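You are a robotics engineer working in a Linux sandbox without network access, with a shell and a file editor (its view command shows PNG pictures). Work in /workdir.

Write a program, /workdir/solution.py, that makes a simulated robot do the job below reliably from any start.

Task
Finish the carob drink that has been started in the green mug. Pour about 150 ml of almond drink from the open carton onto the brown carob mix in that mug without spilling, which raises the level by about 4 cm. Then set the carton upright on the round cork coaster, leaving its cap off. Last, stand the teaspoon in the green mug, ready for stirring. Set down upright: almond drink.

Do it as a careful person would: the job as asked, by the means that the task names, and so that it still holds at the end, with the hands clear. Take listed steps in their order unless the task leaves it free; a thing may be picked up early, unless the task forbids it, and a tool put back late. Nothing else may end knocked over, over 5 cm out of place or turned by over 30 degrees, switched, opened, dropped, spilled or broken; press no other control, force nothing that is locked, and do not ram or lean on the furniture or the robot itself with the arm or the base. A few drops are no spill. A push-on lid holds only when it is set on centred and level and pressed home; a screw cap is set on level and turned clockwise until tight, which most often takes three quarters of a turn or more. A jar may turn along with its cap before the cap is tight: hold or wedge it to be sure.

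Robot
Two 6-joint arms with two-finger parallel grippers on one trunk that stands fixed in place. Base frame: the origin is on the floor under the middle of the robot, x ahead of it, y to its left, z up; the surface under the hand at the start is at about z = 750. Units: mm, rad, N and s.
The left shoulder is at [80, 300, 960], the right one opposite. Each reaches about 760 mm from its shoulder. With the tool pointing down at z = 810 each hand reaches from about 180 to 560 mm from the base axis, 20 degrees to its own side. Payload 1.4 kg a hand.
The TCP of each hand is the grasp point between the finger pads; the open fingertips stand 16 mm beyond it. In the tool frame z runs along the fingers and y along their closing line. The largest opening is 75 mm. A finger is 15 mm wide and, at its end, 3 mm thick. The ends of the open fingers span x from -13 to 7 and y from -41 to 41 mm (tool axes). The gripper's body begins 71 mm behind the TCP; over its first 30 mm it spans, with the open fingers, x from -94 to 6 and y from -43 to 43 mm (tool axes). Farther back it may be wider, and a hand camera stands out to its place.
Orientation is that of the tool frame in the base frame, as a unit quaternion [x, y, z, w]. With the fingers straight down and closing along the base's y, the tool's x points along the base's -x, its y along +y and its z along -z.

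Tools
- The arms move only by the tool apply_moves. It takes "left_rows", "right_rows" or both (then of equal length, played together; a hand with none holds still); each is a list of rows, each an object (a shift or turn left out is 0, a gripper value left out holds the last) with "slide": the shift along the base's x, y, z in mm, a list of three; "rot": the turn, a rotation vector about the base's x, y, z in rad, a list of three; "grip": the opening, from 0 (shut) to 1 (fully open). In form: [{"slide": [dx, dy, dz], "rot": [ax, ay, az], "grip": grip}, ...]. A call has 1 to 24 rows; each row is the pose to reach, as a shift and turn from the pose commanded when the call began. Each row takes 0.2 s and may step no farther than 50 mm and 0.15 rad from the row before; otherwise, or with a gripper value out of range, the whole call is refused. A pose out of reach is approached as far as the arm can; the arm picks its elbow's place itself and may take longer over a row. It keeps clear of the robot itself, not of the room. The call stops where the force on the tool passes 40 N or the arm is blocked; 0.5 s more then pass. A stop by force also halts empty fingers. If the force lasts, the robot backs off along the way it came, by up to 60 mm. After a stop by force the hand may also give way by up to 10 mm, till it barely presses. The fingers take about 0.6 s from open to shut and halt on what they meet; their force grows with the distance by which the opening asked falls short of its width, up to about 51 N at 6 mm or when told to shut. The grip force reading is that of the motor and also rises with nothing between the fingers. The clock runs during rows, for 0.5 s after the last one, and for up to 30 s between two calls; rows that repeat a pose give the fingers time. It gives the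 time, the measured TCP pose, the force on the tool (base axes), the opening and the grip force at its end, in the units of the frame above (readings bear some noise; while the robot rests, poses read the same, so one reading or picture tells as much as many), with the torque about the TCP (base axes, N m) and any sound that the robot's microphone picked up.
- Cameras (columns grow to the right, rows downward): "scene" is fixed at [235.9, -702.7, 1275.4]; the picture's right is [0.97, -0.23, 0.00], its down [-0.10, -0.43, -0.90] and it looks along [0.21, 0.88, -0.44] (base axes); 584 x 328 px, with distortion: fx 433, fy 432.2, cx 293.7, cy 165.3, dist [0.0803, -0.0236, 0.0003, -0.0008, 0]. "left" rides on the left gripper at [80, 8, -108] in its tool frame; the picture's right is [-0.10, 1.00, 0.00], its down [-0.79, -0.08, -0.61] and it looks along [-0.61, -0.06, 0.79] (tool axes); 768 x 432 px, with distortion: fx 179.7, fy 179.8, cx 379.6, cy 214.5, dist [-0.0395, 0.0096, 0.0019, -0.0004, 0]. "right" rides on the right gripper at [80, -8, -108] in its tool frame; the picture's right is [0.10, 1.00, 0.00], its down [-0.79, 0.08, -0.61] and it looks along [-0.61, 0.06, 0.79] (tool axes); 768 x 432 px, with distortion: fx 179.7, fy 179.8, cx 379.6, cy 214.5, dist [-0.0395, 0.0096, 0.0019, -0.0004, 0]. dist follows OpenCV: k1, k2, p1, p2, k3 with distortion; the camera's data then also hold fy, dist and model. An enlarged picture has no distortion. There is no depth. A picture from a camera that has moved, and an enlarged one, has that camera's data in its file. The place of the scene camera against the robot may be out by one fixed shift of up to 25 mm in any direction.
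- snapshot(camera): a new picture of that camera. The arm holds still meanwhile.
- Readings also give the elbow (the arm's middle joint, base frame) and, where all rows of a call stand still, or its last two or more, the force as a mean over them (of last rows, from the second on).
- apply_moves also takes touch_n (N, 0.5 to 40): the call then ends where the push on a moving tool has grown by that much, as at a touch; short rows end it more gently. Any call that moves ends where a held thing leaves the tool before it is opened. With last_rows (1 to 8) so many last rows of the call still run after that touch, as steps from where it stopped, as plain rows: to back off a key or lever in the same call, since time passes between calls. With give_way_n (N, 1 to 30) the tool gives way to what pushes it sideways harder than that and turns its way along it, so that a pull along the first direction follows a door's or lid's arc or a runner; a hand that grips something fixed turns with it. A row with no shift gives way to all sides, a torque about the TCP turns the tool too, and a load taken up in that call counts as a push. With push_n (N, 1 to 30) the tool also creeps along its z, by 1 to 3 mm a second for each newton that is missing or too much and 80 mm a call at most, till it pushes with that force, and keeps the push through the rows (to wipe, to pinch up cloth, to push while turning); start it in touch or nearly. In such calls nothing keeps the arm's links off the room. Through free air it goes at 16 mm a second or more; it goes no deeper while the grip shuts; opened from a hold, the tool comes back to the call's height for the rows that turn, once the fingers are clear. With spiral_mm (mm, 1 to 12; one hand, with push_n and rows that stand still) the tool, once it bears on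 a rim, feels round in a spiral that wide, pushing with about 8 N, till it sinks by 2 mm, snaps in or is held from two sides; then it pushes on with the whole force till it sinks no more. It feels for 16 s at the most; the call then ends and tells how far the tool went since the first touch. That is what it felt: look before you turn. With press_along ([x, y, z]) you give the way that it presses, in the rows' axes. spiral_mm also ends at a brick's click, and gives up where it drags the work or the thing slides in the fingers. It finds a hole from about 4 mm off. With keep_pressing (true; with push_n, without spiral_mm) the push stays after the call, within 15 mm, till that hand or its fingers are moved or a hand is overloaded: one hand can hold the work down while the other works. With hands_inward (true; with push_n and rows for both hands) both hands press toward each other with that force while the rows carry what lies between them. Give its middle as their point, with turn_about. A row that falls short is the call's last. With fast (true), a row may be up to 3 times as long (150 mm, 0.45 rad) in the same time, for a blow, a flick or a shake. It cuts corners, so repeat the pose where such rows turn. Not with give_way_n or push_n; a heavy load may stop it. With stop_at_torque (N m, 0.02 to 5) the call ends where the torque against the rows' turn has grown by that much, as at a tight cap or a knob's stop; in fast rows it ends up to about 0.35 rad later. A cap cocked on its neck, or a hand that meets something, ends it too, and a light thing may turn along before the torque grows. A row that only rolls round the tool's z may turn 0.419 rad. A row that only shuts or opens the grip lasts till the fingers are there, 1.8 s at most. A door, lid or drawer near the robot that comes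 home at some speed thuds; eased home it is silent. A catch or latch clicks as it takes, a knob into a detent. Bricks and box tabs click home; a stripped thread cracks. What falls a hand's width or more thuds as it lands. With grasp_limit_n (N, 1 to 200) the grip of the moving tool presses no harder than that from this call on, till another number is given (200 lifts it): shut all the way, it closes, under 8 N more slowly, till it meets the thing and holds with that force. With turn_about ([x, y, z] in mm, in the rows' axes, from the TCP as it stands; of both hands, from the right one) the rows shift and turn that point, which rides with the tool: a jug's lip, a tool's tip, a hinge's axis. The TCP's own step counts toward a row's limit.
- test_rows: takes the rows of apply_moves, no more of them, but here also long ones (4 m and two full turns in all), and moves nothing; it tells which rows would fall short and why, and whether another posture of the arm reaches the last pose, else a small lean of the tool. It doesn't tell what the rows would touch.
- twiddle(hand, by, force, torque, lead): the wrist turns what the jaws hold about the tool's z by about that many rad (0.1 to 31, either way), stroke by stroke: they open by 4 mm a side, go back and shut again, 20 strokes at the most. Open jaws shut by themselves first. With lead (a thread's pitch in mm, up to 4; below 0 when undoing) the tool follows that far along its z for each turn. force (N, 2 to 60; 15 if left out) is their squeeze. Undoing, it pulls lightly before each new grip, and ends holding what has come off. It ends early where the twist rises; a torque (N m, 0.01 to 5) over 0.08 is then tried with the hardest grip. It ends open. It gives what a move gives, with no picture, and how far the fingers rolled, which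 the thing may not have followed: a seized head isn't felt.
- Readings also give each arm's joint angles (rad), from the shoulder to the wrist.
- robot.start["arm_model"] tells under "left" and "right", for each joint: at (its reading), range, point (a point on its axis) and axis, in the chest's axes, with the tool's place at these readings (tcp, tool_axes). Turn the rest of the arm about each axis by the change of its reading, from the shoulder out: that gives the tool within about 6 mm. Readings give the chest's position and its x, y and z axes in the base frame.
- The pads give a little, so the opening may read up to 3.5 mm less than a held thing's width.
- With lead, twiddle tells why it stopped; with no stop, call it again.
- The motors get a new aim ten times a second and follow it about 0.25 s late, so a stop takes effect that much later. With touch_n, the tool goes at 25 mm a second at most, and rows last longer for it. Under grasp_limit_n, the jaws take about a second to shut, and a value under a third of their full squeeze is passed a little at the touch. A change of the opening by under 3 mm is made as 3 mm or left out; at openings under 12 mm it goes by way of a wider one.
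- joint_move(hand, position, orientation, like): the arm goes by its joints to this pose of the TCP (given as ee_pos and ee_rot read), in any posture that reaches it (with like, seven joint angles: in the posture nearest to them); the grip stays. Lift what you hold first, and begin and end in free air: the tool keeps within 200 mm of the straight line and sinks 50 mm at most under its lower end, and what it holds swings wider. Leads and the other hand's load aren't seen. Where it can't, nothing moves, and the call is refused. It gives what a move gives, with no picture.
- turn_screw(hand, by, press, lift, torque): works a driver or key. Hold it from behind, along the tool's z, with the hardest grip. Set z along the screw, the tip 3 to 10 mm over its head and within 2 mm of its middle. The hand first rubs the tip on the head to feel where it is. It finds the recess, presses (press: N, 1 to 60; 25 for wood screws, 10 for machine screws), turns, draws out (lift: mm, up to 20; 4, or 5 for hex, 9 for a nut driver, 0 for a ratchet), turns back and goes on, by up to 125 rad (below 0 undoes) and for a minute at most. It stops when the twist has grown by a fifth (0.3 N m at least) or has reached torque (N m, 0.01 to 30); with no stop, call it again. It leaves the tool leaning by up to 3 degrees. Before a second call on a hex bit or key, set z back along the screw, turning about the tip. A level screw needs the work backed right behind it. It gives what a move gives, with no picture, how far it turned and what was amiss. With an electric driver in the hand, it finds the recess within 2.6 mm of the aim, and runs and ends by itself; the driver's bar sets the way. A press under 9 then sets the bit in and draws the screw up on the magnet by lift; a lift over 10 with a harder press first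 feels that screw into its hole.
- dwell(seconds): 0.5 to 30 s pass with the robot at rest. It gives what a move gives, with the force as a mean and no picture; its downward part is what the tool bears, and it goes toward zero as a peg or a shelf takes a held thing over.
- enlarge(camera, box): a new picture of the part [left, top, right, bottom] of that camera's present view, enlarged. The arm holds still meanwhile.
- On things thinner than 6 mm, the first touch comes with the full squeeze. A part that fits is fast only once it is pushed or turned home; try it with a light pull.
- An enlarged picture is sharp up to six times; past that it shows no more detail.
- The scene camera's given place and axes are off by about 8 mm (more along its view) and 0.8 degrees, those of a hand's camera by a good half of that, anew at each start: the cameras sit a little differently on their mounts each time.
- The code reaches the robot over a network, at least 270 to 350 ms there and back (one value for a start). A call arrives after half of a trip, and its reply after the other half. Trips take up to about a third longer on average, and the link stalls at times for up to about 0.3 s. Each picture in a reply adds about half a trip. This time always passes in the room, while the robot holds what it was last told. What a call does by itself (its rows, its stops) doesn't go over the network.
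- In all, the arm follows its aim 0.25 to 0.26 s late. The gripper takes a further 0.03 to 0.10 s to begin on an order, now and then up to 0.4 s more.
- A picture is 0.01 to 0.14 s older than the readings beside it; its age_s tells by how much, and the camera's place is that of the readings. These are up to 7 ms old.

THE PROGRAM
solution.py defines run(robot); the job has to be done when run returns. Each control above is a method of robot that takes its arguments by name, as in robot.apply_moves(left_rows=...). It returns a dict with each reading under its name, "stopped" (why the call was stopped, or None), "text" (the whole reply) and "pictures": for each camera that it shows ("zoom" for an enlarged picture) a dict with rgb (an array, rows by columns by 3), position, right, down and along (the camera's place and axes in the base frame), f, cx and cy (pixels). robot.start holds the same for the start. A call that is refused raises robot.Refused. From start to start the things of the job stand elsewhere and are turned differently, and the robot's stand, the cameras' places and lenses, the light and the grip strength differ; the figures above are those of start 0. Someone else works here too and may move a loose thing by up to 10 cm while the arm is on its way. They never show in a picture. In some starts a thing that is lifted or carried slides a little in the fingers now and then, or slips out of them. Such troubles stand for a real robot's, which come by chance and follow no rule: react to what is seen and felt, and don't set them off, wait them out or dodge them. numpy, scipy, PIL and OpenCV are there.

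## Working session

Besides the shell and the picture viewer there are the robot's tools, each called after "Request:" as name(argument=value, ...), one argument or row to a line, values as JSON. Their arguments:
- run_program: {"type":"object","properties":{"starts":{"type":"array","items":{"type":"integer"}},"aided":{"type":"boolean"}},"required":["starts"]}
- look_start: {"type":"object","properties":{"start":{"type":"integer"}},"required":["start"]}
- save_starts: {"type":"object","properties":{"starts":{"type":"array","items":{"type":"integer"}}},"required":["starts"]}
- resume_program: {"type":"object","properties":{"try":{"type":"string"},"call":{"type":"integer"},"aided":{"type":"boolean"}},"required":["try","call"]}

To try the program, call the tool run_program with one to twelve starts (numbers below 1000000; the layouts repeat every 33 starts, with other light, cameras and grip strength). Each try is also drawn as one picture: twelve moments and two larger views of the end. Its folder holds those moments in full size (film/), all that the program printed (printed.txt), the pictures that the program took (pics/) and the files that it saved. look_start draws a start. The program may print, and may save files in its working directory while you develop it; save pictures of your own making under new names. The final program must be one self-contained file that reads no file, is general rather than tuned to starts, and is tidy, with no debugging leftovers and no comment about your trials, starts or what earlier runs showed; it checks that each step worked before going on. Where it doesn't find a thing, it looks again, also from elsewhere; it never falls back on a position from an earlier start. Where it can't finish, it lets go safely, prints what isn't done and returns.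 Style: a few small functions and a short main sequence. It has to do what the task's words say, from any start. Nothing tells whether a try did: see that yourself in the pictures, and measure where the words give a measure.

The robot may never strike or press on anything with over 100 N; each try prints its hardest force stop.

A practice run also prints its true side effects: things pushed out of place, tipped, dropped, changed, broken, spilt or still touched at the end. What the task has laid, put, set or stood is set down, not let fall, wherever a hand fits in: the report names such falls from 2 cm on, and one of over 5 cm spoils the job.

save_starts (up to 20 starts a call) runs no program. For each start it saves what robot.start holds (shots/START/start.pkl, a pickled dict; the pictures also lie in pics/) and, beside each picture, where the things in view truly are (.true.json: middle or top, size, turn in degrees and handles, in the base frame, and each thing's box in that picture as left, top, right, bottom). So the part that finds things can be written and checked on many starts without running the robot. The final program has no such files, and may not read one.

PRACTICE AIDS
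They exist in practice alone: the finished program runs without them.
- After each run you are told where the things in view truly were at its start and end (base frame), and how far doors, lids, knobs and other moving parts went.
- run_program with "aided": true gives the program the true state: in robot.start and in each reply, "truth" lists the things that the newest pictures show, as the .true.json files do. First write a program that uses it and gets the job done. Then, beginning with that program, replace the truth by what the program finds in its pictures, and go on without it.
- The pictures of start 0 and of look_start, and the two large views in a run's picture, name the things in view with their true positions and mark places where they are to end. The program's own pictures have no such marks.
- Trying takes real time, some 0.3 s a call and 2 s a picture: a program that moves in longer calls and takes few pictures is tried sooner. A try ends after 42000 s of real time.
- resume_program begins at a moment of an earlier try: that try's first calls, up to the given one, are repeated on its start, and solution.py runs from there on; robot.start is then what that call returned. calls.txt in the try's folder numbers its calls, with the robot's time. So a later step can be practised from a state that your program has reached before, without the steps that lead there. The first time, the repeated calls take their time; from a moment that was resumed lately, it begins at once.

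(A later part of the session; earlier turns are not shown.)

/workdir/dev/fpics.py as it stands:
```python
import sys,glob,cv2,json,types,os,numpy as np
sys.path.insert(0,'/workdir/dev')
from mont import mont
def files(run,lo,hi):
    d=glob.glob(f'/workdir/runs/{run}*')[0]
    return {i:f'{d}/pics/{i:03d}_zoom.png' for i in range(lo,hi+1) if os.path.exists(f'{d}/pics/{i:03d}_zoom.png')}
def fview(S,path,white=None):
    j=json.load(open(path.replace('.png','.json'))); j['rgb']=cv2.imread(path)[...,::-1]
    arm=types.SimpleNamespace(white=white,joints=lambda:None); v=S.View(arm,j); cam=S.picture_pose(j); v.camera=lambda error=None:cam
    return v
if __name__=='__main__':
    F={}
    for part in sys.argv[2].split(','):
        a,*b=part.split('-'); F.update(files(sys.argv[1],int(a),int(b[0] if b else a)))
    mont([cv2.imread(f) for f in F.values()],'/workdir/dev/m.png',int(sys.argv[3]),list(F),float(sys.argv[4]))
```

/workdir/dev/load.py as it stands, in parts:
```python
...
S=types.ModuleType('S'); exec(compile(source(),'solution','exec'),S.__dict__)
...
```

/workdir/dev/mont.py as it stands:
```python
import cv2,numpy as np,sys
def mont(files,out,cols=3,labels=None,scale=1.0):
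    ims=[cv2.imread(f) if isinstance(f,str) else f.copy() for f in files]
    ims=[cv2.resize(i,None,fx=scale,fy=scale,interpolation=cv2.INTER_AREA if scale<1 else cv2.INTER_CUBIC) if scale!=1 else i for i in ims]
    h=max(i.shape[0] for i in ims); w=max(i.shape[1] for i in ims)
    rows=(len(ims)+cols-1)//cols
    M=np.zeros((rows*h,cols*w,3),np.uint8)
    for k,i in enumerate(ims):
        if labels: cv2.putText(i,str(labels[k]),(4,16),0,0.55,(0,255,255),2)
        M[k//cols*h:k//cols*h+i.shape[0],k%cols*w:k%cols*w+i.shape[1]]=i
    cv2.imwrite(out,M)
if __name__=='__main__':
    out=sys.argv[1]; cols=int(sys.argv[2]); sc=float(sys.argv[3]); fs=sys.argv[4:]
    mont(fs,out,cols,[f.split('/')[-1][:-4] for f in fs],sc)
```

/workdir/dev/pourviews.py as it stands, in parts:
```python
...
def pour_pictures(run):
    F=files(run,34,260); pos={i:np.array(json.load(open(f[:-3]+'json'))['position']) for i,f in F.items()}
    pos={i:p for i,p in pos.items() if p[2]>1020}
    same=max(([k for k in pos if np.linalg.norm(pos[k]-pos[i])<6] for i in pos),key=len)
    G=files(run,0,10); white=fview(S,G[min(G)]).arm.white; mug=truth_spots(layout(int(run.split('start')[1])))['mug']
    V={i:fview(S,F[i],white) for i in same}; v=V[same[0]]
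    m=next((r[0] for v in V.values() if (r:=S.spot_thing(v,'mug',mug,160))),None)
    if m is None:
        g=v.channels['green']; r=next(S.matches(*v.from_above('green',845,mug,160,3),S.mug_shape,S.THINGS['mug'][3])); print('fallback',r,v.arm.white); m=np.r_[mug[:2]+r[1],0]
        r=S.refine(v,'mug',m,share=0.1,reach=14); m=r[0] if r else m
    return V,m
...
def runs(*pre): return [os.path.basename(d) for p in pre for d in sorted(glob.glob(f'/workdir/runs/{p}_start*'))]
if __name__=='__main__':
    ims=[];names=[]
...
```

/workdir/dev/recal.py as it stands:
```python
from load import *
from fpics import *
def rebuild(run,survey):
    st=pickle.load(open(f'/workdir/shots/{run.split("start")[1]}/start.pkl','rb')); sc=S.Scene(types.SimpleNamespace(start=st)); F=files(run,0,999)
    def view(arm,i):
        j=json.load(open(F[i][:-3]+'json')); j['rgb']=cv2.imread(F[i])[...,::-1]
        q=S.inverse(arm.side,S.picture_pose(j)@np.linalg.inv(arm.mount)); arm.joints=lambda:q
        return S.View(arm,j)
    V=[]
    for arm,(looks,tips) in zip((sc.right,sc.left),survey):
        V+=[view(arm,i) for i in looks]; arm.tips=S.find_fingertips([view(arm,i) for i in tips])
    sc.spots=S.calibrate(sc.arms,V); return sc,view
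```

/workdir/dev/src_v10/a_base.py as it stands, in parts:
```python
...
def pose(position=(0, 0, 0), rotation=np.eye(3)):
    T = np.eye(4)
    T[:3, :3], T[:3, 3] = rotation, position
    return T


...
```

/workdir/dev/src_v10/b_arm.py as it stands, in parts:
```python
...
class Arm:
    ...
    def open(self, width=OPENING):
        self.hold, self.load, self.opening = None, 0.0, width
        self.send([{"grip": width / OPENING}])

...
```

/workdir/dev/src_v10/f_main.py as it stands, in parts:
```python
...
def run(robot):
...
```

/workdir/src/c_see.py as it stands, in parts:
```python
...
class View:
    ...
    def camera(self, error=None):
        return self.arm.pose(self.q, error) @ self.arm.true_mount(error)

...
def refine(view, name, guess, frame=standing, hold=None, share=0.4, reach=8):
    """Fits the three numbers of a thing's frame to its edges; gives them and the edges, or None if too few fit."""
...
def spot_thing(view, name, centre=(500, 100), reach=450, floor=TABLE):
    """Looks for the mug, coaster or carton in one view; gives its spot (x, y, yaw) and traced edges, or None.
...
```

```bash
cd /workdir/dev; cat > mkpv.py <<'E'
# calibrated pour views of unaided runs -> /tmp/pv_RUN.pkl
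from recal import *
from pourviews import runs
from multiprocessing import Pool
def one(run):
    n=run.split('start')[1]
    if not os.path.exists(f'/workdir/shots/{n}/start.pkl'): return
    F=files(run,0,260); J={i:json.load(open(f[:-3]+'json')) for i,f in F.items()}; P={i:np.array(j['position']) for i,j in J.items()}
    ids=sorted(F); looks=[];tips=[]
    for i in ids:
        if abs(J[i]['f']-767)<12 and abs(J[i]['cx']-382)<60 and looks and np.linalg.norm(P[i]-P[looks[-1]])<3: tips.append(i)
        elif looks and np.linalg.norm(P[i]-P[looks[-1]])<25: looks[-1]=i
        else: looks.append(i)
        if len(tips)==4: break
    sc,view=rebuild(run,((looks[:4],tips[:2]),(looks[4:8],tips[2:])))
    hi={i:p for i,p in P.items() if p[2]>1020 and i>tips[-1]}; same=max(([k for k in hi if np.linalg.norm(hi[k]-hi[i])<6] for i in hi),key=len)
    lefts=[i for i in ids if same[0]<i<same[-1] and i not in same]; dry=lefts[1]
    view(sc.left,dry); tool=sc.left.pose(); out=[]
    for i in same:
        if i>dry:
            v=view(sc.right,i); out.append((i,v.lens,v.camera()))
    v=view(sc.right,same[1]); mug=S.refine(v,'mug',S.spot_thing(v,'mug',sc.spots['mug'],160)[0])[0]
    pickle.dump(dict(tool=tool,mug=mug,views=out,white=sc.right.white),open(f'/tmp/pv_{n}.pkl','wb'))
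    return run,len(looks),len(tips),dry,len(out),mug.round()
def safe(run):
    try: return one(run)
    except Exception as e: return run,repr(e)
if __name__=='__main__':
    for r in Pool(2).imap(safe,runs(*sys.argv[1:])): print(r)
E
python3 -c "
from fpics import *
print([(i,j['f'],j['cx']) for i,f in files('062_start418',0,33).items() for j in [json.load(open(f[:-3]+'json'))]])"; time python3 mkpv.py 058 059 060 062
```

```text
[(6, 370.5, 270.7), (7, 756.2, 381.8), (10, 291.5, 45.6), (14, 351.1, 627.1), (16, 321.1, 685.7), (17, 756.2, 381.8), (21, 345.5, 716.7), (22, 756.2, 381.8), (25, 244.1, 117.7), (27, 227.9, 160.6), (31, 204.2, 543.7), (32, 756.2, 381.8)]
('058_start391', 8, 4, 61, 15, array([512.,  -5.,  -0.]))
('058_start392', 8, 4, 80, 21, array([436., -49.,   0.]))
None
('058_start400', 8, 4, 61, 19, array([408.,   5.,  -0.]))
('059_start401', 8, 4, 61, 16, array([394.,  -8.,  -0.]))
('059_start402', 8, 4, 61, 20, array([455.,  78.,  -0.]))
('059_start403', 8, 4, 63, 19, array([398.,  73.,  -0.]))
None
('060_start404', 8, 4, 61, 16, array([529., -17.,  -0.]))
('060_start405', 8, 4, 61, 20, array([561., -11.,  -0.]))
('060_start406', 'TypeError("\'NoneType\' object is not subscriptable")')
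('060_start407', 8, 4, 78, 23, array([486.,  54.,  -0.]))
('060_start408', 8, 4, 61, 15, array([481.,  44.,  -0.]))
('060_start409', 8, 4, 63, 17, array([437., -76.,  -0.]))
('062_start410', 8, 4, 62, 19, array([569.,   5.,  -0.]))
('062_start411', 8, 4, 61, 18, array([479.,  37.,  -0.]))
('062_start412', 'TypeError("\'NoneType\' object is not subscriptable")')
('062_start413', 8, 4, 61, 17, array([498.,   4.,  -0.]))
('062_start414', 8, 4, 61, 18, array([423.,  26.,  -0.]))
('062_start415', 8, 4, 61, 20, array([486.,  29.,  -0.]))
('062_start416', 8, 4, 61, 16, array([396., 150.,  -0.]))
None
('062_start418', 8, 4, 61, 27, array([392., -13.,  -0.]))
('062_start419', 8, 4, 61, 19, array([542.,  -3.,  -0.]))
None
None
real	2m32.424s
user	4m48.710s
sys	0m1.305s
```

```bash
cd /workdir; ls; ls runs | tail -5; cmp solution.py runs/062_*/solution.py && echo same; ls /tmp/pv_* 2>/dev/null | head -30; wc -l src/*
```

```text
__pycache__
dev
pics
runs
shots
solution.py
src
start0
062_start417
062_start418
062_start419
062_start420
062_start439
/tmp/pv_391.pkl
/tmp/pv_392.pkl
/tmp/pv_400.pkl
/tmp/pv_401.pkl
/tmp/pv_402.pkl
/tmp/pv_403.pkl
/tmp/pv_404.pkl
/tmp/pv_405.pkl
/tmp/pv_407.pkl
/tmp/pv_408.pkl
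/tmp/pv_409.pkl
/tmp/pv_410.pkl
/tmp/pv_411.pkl
/tmp/pv_413.pkl
/tmp/pv_414.pkl
/tmp/pv_415.pkl
/tmp/pv_416.pkl
/tmp/pv_418.pkl
/tmp/pv_419.pkl
  205 src/a_base.py
  188 src/b_arm.py
  420 src/c_see.py
  278 src/d_plan.py
  491 src/e_steps.py
   65 src/f_main.py
 1647 totalcmp: invalid --ignore-initial value ‘runs/062_start411/solution.py’
cmp: Try 'cmp --help' for more information.
```

```bash
cd /workdir; cat src/a_base.py src/b_arm.py
```

```text
"""Pours almond drink into the green mug, sets the carton on the coaster and stands the teaspoon in the mug.

Poses are 4x4 matrices in the base frame, lengths are in mm and angles in rad.
"""
import itertools

import cv2
import numpy as np
from scipy.ndimage import map_coordinates
from scipy.optimize import least_squares
from scipy.spatial.transform import Rotation

DEG = np.pi / 180
UP = np.array([0.0, 0.0, 1.0])

# Sizes of the things
TABLE = 750.0
MUG_TOP, MUG_OUTER, MUG_INNER = TABLE + 95, 39.0, 34.5
MUG_REACH = 79.0  # of the handle from the mug's axis
MUG_HANDLE = np.array([[58, 86], [66, 80], [72, 70], [74, 59], [71, 46], [63, 35]], float)  # radius and height along it
COASTER_TOP, COASTER_RADIUS = TABLE + 6, 50.0
CARTON = np.array([90.0, 61.0, 191.0])
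SPOUT_TOP, SPOUT_RADIUS = 203.0, 11.0
CARTON_MIDDLE = np.array([0.0, 0.0, 80.0])
USUAL_WEIGHT, HEAVIEST = 8.7, 10.5  # N of the carton
SPOON_TIP, SPOON_NECK = np.array([70.0, 0.0, 12.0]), 26.0  # from the spoon's middle
# Balls (x, y, z, radius) that cover the carton, which the left hand takes, and the spoon, which the right hand takes
HELD_BALLS = {"left": np.array([[x, 0, z, 42.0] for x in (-18, 18) for z in (25, 72, 120, 168)]),
              "right": np.array([[x, 0, 7, 12.0] for x in range(-60, 61, 24)])}

# The job
RISE = 40.0  # of the level in the mug
SHORTFALL = 4.0  # of the level that is not worth topping up
FLOW = 0.42  # mm/s that the level rises under a stream 1 mm wide; it goes with the square of the width
FULL_FLOW = 6.5  # mm/s under a full stream
THIN_STREAM = 2.0  # the width that is counted for a stream which has broken up into drops
LOOK_TIME, STEP_TIME, AFTERFLOW = 0.6, 1.4, 0.8  # s for a picture, for a change of tilt and until a stream has stopped
YIELD = 7.5 / DEG  # how far the level rises for a further tilt of the carton
CARTON_SQUEEZE, SPOON_SQUEEZE = 24, 200  # N
STANDING_GRIP = -44.0  # from the spoon's middle
RELAYING_GRIPS = (-20.0, -56.0, 8.0, 48.0)  # likewise, the surest first; the others serve where there is little room
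CARRY_HEIGHT = 35.0
POUR_PITCHES = np.array([18, 22, 26, 30]) * DEG
POUR_SIDE = 72 * DEG  # the carton tips this far to the right of where the fingers point
DRY_TILT, LAST_TILT = 46 * DEG, 97 * DEG

# The arms
SIDE = {"left": 1, "right": -1}
UPPER_ARM, FOREARM, ELBOW_OFFSET, WRIST_LINK = 264.0, 252.2, 0.2402, 74.0
WRIST_TO_TCP = np.array([44.0, 0.0, 166.3])
JOINT_MIN = np.array([-2.5, -1.536, 0.035, -1.536, -1.536, -2.059])
JOINT_MAX = np.array([2.5, 2.059, 3.054, 1.536, 1.536, 2.059])
STRAIGHTEST = 0.56  # elbow angle; with a straighter arm the readings cannot be trusted
SOFTNESS = 1e-3 / np.array([80, 90, 65, 11, 10, 10])  # rad for each N mm
FRICTION = np.array([0, 0.36, 0.36, 0.16, 0.16, 0.16])  # share of a load that a joint's friction bears or adds
MOST_DROOP = 0.23  # rad that the tool may hang below its command; half as much again counts as a blocked arm
FINGERTIPS = np.array([[7.0, -39.5, 16.0], [7.0, 39.5, 16.0]])
OPENING, SPOON_OPENING = 75.0, 46.0
# Balls (x, y, z, radius) in the tool frame that cover the wrist with the camera, and a shut jaw down to its fingertip
WRIST_BALLS = np.array([[-44, 0, -135, 35], [-44, 0, -100, 38], [30, 0, -108, 15], [55, 4, -108, 12], [80, 8, -108, 20]])
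JAW_BALLS = np.array([[-72, 0, -68, 28], [-44, 0, -62, 28], [-14, 0, -62, 28], [-20, 0, -25, 20], [-3, 0, 5, 12]])
# Spread of what the readings leave out: joint offsets, shift of the arm, shift and turn of the camera on its mount
ERROR_SPREAD = np.r_[np.array([0.9, 0.9, 0.9, 3, 3, 3]) * DEG, [2.5] * 3, [3.0, 3.0, 5.0], [0.35 * DEG] * 3]
# Postures high above the table: out of the way, and looking at the work area with the wrist turned various ways
PARKED = {"left": [0.4, -0.08, 1.18, 1.4, 0, 0], "right": [-0.2, -0.08, 1.18, 1.4, 0, 0]}
LOOKOUTS = {"left": [[-0.15, -0.08, 1.18, 1.4, -0.2, 0.3], [0.7, -0.1, 0.95, 1.4, 1.1, -1.4],
                     [-0.28, -0.3, 1.3, 1.1, 0.24, -1.5], [-0.6, -0.19, 1.15, 1.3, -0.82, 0.96]],
            "right": [[0.41, 0.06, 1.07, 1.4, -0.2, 0.3], [0.93, -0.08, 0.95, 1.35, 0.76, -0.83],
                      [0.47, -0.15, 1.0, 1.3, -0.27, 1.6], [0.0, 0.1, 0.95, 1.2, -0.85, 1.5]]}


class Trouble(Exception):
    """A step cannot be finished."""


# ---------------------------------------------------------------- geometry

def turn(axis, angle):
    """Rotation matrix about x, y or z."""
    i = "xyz".index(axis)
    j, k = (i + 1) % 3, (i + 2) % 3
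    R = np.eye(3)
    R[j, j] = R[k, k] = np.cos(angle)
    R[k, j] = np.sin(angle)
    R[j, k] = -R[k, j]
    return R


def pose(position=(0, 0, 0), rotation=np.eye(3)):
    T = np.eye(4)
    T[:3, :3], T[:3, 3] = rotation, position
    return T


def place(T, points):
    """Points given in the frame T, in the frame that T is given in."""
    return np.asarray(points, float) @ T[:3, :3].T + T[:3, 3]


def standing(x, y, yaw=0.0, z=TABLE):
    return pose([x, y, z], turn("z", yaw))


def spot_of(T):
    return np.r_[T[:2, 3], np.arctan2(T[1, 0], T[0, 0])]


def above(T, height):
    return pose(height * UP) @ T


def pointing(heading, pitch, roll=0.0):
    """Tool orientation with the fingers along a heading and pitched down; at roll 0 the camera is underneath."""
    return turn("z", heading) @ turn("y", np.pi / 2 + pitch) @ turn("z", roll)


def rotvec(R):
    return Rotation.from_matrix(R).as_rotvec()


def matrix(vector):
    return Rotation.from_rotvec(vector).as_matrix()


def unit(vectors):
    return vectors / np.linalg.norm(vectors, axis=-1, keepdims=True)


def ring(angles):
    return np.stack([np.cos(angles), np.sin(angles), np.zeros_like(angles)], axis=-1)


def lattice(*axes):
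    return np.array(list(itertools.product(*axes)), float)


def around(spot, reach, top=TABLE):
    """The corners of a box on the table round a spot."""
    return lattice(spot[0] + np.array([-reach, reach]), spot[1] + np.array([-reach, reach]), [TABLE, top])


def bearing(start, end):
    return np.arctan2(end[1] - start[1], end[0] - start[0])


def apart(a, b):
    return np.hypot(a[0] - b[0], a[1] - b[1])


def wrap(angle, period=2 * np.pi):
    return (angle + period / 2) % period - period / 2


def between(A, B, step=40.0, angle=0.12):
    """Poses on the straight way from A to B, without A."""
    shift, spin = B[:3, 3] - A[:3, 3], rotvec(B[:3, :3] @ A[:3, :3].T)
    n = int(max(np.linalg.norm(shift) / step, np.linalg.norm(spin) / angle)) + 1
    return [pose(A[:3, 3] + shift * i / n, matrix(spin * i / n) @ A[:3, :3]) for i in range(1, n + 1)]


def chain(side, q):
    """Shoulder, elbow and the two wrist points at the joint angles q, and the TCP's pose."""
    yaw = turn("z", q[0])
    wrist = yaw @ turn("y", q[1] + q[2] + q[3])
    links = [[60, 300 * side, 960] + 20 * yaw[:, 0], UPPER_ARM * yaw @ turn("y", q[1])[:, 2],
             FOREARM * yaw @ turn("y", q[1] + q[2] - ELBOW_OFFSET)[:, 2], WRIST_LINK * wrist[:, 2]]
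    points, R = np.cumsum(links, axis=0), wrist @ turn("x", q[4]) @ turn("z", q[5])
    return points, pose(points[3] + R @ WRIST_TO_TCP, R)


def forward(side, q):
    return chain(side, q)[1]


def body(side, q, opening):
    """Balls (x, y, z, radius) that cover the arm and its hand; the last four are the fingers."""
    points, T = chain(side, q)
    links = np.vstack([np.linspace(A, B, 6) for A, B in zip(points, points[1:])])
    jaws = JAW_BALLS[:, None] + np.outer([-1, 1], [0, opening / 2 - 1.5, 0, 0])
    hand = np.vstack([WRIST_BALLS, *jaws])
    return np.vstack([np.c_[links, np.full(len(links), 45.0)], np.c_[place(T, hand[:, :3]), hand[:, 3]]])


def gap(balls, others):
    """The least distance between two sets of balls."""
    return (np.linalg.norm(balls[:, None, :3] - others[:, :3], axis=2) - balls[:, 3:] - others[:, 3]).min()


def inverse(side, T):
    """Joint angles for a TCP pose, or None if it is too far away."""
    x, y, z = T[:3, 3] - T[:3, :3] @ WRIST_TO_TCP - [60, 300 * side, 960]
    yaw = np.arctan2(y, x)
    M = turn("z", -yaw) @ T[:3, :3]
    pitch = np.arctan2(M[0, 2], M[2, 2]) % (2 * np.pi)
    out, up = np.hypot(x, y) - 20 - WRIST_LINK * np.sin(pitch), z - WRIST_LINK * np.cos(pitch)
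    cosine = (out ** 2 + up ** 2 - UPPER_ARM ** 2 - FOREARM ** 2) / (2 * UPPER_ARM * FOREARM)
    if abs(cosine) > 1:
        return None
    bend = np.arccos(cosine)
    shoulder = np.arctan2(out, up) - np.arctan2(FOREARM * np.sin(bend), UPPER_ARM + FOREARM * cosine)
    elbow = bend + ELBOW_OFFSET
    swing, roll = -np.arcsin(np.clip(M[1, 2], -1, 1)), np.arctan2(M[1, 0], M[1, 1])
    return np.array([yaw, shoulder, elbow, pitch - shoulder - elbow, swing, roll])


# ---------------------------------------------------------------- arms

class Arm:
    """One arm with its camera. It takes and gives true poses: the readings corrected by the errors in `error`."""

    def __init__(self, robot, name):
        self.robot, self.name, self.side = robot, name, SIDE[name]
        self.shoulder = np.array([60.0, 300.0 * self.side])
        self.readings = dict(robot.start)
        self.error = np.zeros(len(ERROR_SPREAD))
        self.home = self.joints()
        self.lens = robot.start["pictures"][name]
        self.mount = np.linalg.inv(self.read_pose()) @ picture_pose(self.lens)
        self.white = self.tips = None
        self.opening = OPENING
        self.hold = None  # the TCP's pose in the frame of the thing that it holds
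        self.taken_at = None
        self.load, self.load_point = 0.0, np.zeros(3)

    def read(self, key):
        return np.array(self.readings[f"{self.name}_{key}"], float)

    def read_pose(self):
        return pose(self.read("ee_pos"), Rotation.from_quat(self.read("ee_rot")).as_matrix())

    def joints(self):
        j, mirror = self.read("joint angles"), -self.side
        return np.array([mirror * j[0], j[1], j[3], j[4], mirror * (j[5] - np.pi / 2), mirror * j[6]])

    def shift(self, error):
        """Shift of the whole arm; the joint offsets are taken to leave the TCP in place at the home posture."""
        return error[6:9] + forward(self.side, self.home)[:3, 3] - forward(self.side, self.home + error[:6])[:3, 3]

    def pose(self, q=None, error=None):
        error = self.error if error is None else error
        return pose(self.shift(error)) @ forward(self.side, (self.joints() if q is None else q) + error[:6])

    def held_pose(self):
        return self.pose() @ np.linalg.inv(self.hold)

    def true_mount(self, error=None):
        error = self.error if error is None else error
        return self.mount @ pose(error[9:12], matrix(error[12:15]))

    def body(self, q=None):
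        q = self.joints() if q is None else q
        return body(self.side, q + self.error[:6], self.opening) + np.r_[self.shift(self.error), 0]

    def bulk(self, q=None):
        """Balls that cover the arm together with what it holds."""
        if self.hold is None:
            return self.body(q)
        balls = HELD_BALLS[self.name]
        return np.vstack([self.body(q), np.c_[place(self.pose(q) @ np.linalg.inv(self.hold), balls[:, :3]), balls[:, 3]]])

    def solve(self, T):
        """The joint readings at which the tool truly is at T, or None."""
        q = inverse(self.side, pose(-self.shift(self.error)) @ T)
        return None if q is None else q - self.error[:6]

    def margin(self, T, load=0.0):
        """How far the joints stay from their limits at T under a load; below zero where T is out of reach."""
        q = self.solve(T)
        if q is None:
            return -1.0
        both = np.array([q, self.aim(q, load)])
        return min((both - JOINT_MIN).min(), (JOINT_MAX - both).min(), both[:, 2].min() - STRAIGHTEST)

    def levers(self, q):
        """How fast each joint raises the load."""
        heights = [place(forward(self.side, q + nudge), self.load_point)[2] for nudge in np.eye(7, 6) * 1e-4]
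        return (np.array(heights[:6]) - heights[6]) / 1e-4

    def aim(self, q, load, motion=0.0):
        """The posture to ask for so that the soft joints hold q under a load (N), or lift the load to it by a motion."""
        if not load:
            return q
        levers = self.levers(q)
        lifting = np.clip(motion * np.sign(levers) / 0.002, 0, 1)
        return q + load * SOFTNESS * levers * (1 + FRICTION * (2 * lifting - 1))

    def droop(self, T, load):
        """The angle by which the tool hangs away from its command when it bears a load at T."""
        q = self.solve(T)
        return 0.0 if q is None else np.linalg.norm(rotvec(forward(self.side, self.aim(q, load))[:3, :3] @ T[:3, :3].T))

    def send(self, rows, **options):
        reply = self.robot.apply_moves(**{f"{self.name}_rows": rows}, **options)
        self.readings.update(reply)
        stopped = reply["stopped"] or ""
        if "now the measured one" in stopped:
            self.load = 0.0
        # The opening only tells of the carton: a spoon that has rolled flat in the fingers reads as next to nothing
        emptied = self.name == "left" and self.read("grip_width") < CARTON[1] / 2
        if self.hold is not None and (emptied or "left the tool" in stopped):
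            self.hold, self.load = None, 0.0
            raise Trouble(f"the {self.name} hand lost what it held")
        if stopped:
            raise Trouble(f"the {self.name} arm was stopped: {stopped}")

    def rows(self, way, loads):
        """The rows of a call that leads along a way of postures, of which the first is the present one.

        Under a load they wait for the arm and then ease off onto the joints' friction, which leaves the least droop.
        """
        aims = [self.aim(q, load, q - before) for before, q, load in zip(way[:1] + way, way, loads)]
        rest = self.aim(way[-1], loads[-1])
        aims = [forward(self.side, q) for q in aims + ([aims[-1], rest, rest] if loads[-1] else [rest])]
        return [{"slide": (T - aims[0])[:3, 3].tolist(), "rot": rotvec(T[:3, :3] @ aims[0][:3, :3].T).tolist()}
                for A, B in zip(aims, aims[1:]) for T in between(A, B, 49, 0.148)]

    def play(self, postures, loads=()):
        """Runs through joint postures, a row for each; the last ones may have new loads."""
        way, first = [self.joints(), *postures], 0
        loads = [self.load] * (len(way) - len(loads)) + list(loads)
        while first < len(postures):
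            last = min(first + 23, len(postures))
            while len(rows := self.rows(way[first:last + 1], loads[first:last + 1])) > 24:
                last -= 1
            first, self.load = last, loads[last]
            try:
                self.send(rows)
            except Trouble:
                self.weigh(way[last], loads[last])
                raise
        self.weigh(way[-1], loads[-1])

    def weigh(self, q, expected):
        """Corrects an expected load by how far the arm has come to rest below the posture q."""
        if expected and self.hold is not None:
            levers = self.levers(q)
            extra = levers @ (q - self.joints()) / (levers @ (self.aim(q, 1.0) - q))
            self.load = np.clip(self.load + extra, 0.1, 1.3 * HEAVIEST)

    def line(self, *path, step=35.0, angle=0.11):
        """The postures on straight lines through the poses of a path."""
        path = (self.pose(),) + path
        postures = [self.solve(T) for A, B in zip(path, path[1:]) for T in between(A, B, step, angle)]
        if any(q is None for q in postures):
            raise Trouble(f"a pose is out of the {self.name} arm's reach")
        return postures

    def move(self, *path, **pace):
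        self.play(self.line(*path, **pace))

    def swing(self, *route):
        """Moves by the joints through the postures of a route."""
        postures = [self.joints()]
        for q in route:
            poses = [forward(self.side, p) for p in np.linspace(postures[-1], q, 21)]
            rows = max(len(between(A, B, 2.0, 0.006)) for A, B in zip(poses, poses[1:]))
            postures += list(np.linspace(postures[-1], q, rows + 1)[1:])
        self.play(postures[1:])

    def open(self, width=OPENING):
        self.hold, self.load, self.opening = None, 0.0, width
        self.send([{"grip": width / OPENING}])

    def shut(self, frame, narrowest, widest, squeeze):
        """Shuts the fingers on a thing that rests at frame; tells by their opening whether they hold it."""
        self.send([{"grip": 0.0}], grasp_limit_n=squeeze)
        if not narrowest < self.read("grip_width") < widest:
            return False
        self.hold = square(np.linalg.inv(frame) @ self.pose())
        self.taken_at = standing(*spot_of(self.held_pose()), frame[2, 3])
        return True

    def look(self, points=None, box=None):
        """An enlarged picture of the part of the camera's view that holds these points, taken once the arm is still."""
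        size = np.array(self.lens["rgb"].shape[1::-1])
        if box is None:
            pixels = project(self.pose() @ self.true_mount(), self.lens, points)
            low, high = np.clip(pixels.min(0) - 10, 0, size - 40), np.clip(pixels.max(0) + 10, 40, size)
            box = [*low, *high]
        for _ in range(3):
            picture = self.robot.enlarge(camera=self.name, box=[int(edge) for edge in box])["pictures"]["zoom"]
            if np.linalg.norm(picture["position"] - (self.read_pose() @ self.mount)[:3, 3]) < 2.2:
                break
            self.readings.update(self.robot.dwell(seconds=0.5))
        return View(self, picture, box)


def square(hold):
    """A hold as the fingers leave it once shut: the thing's y axis lies along their closing line, through the TCP."""
    squaring, _ = Rotation.align_vectors([0, 1, 0], hold[:3, 1] * np.sign(hold[1, 1]))
    return pose(hold[:3, 3] * [1, 0, 1], squaring.as_matrix() @ hold[:3, :3])
```

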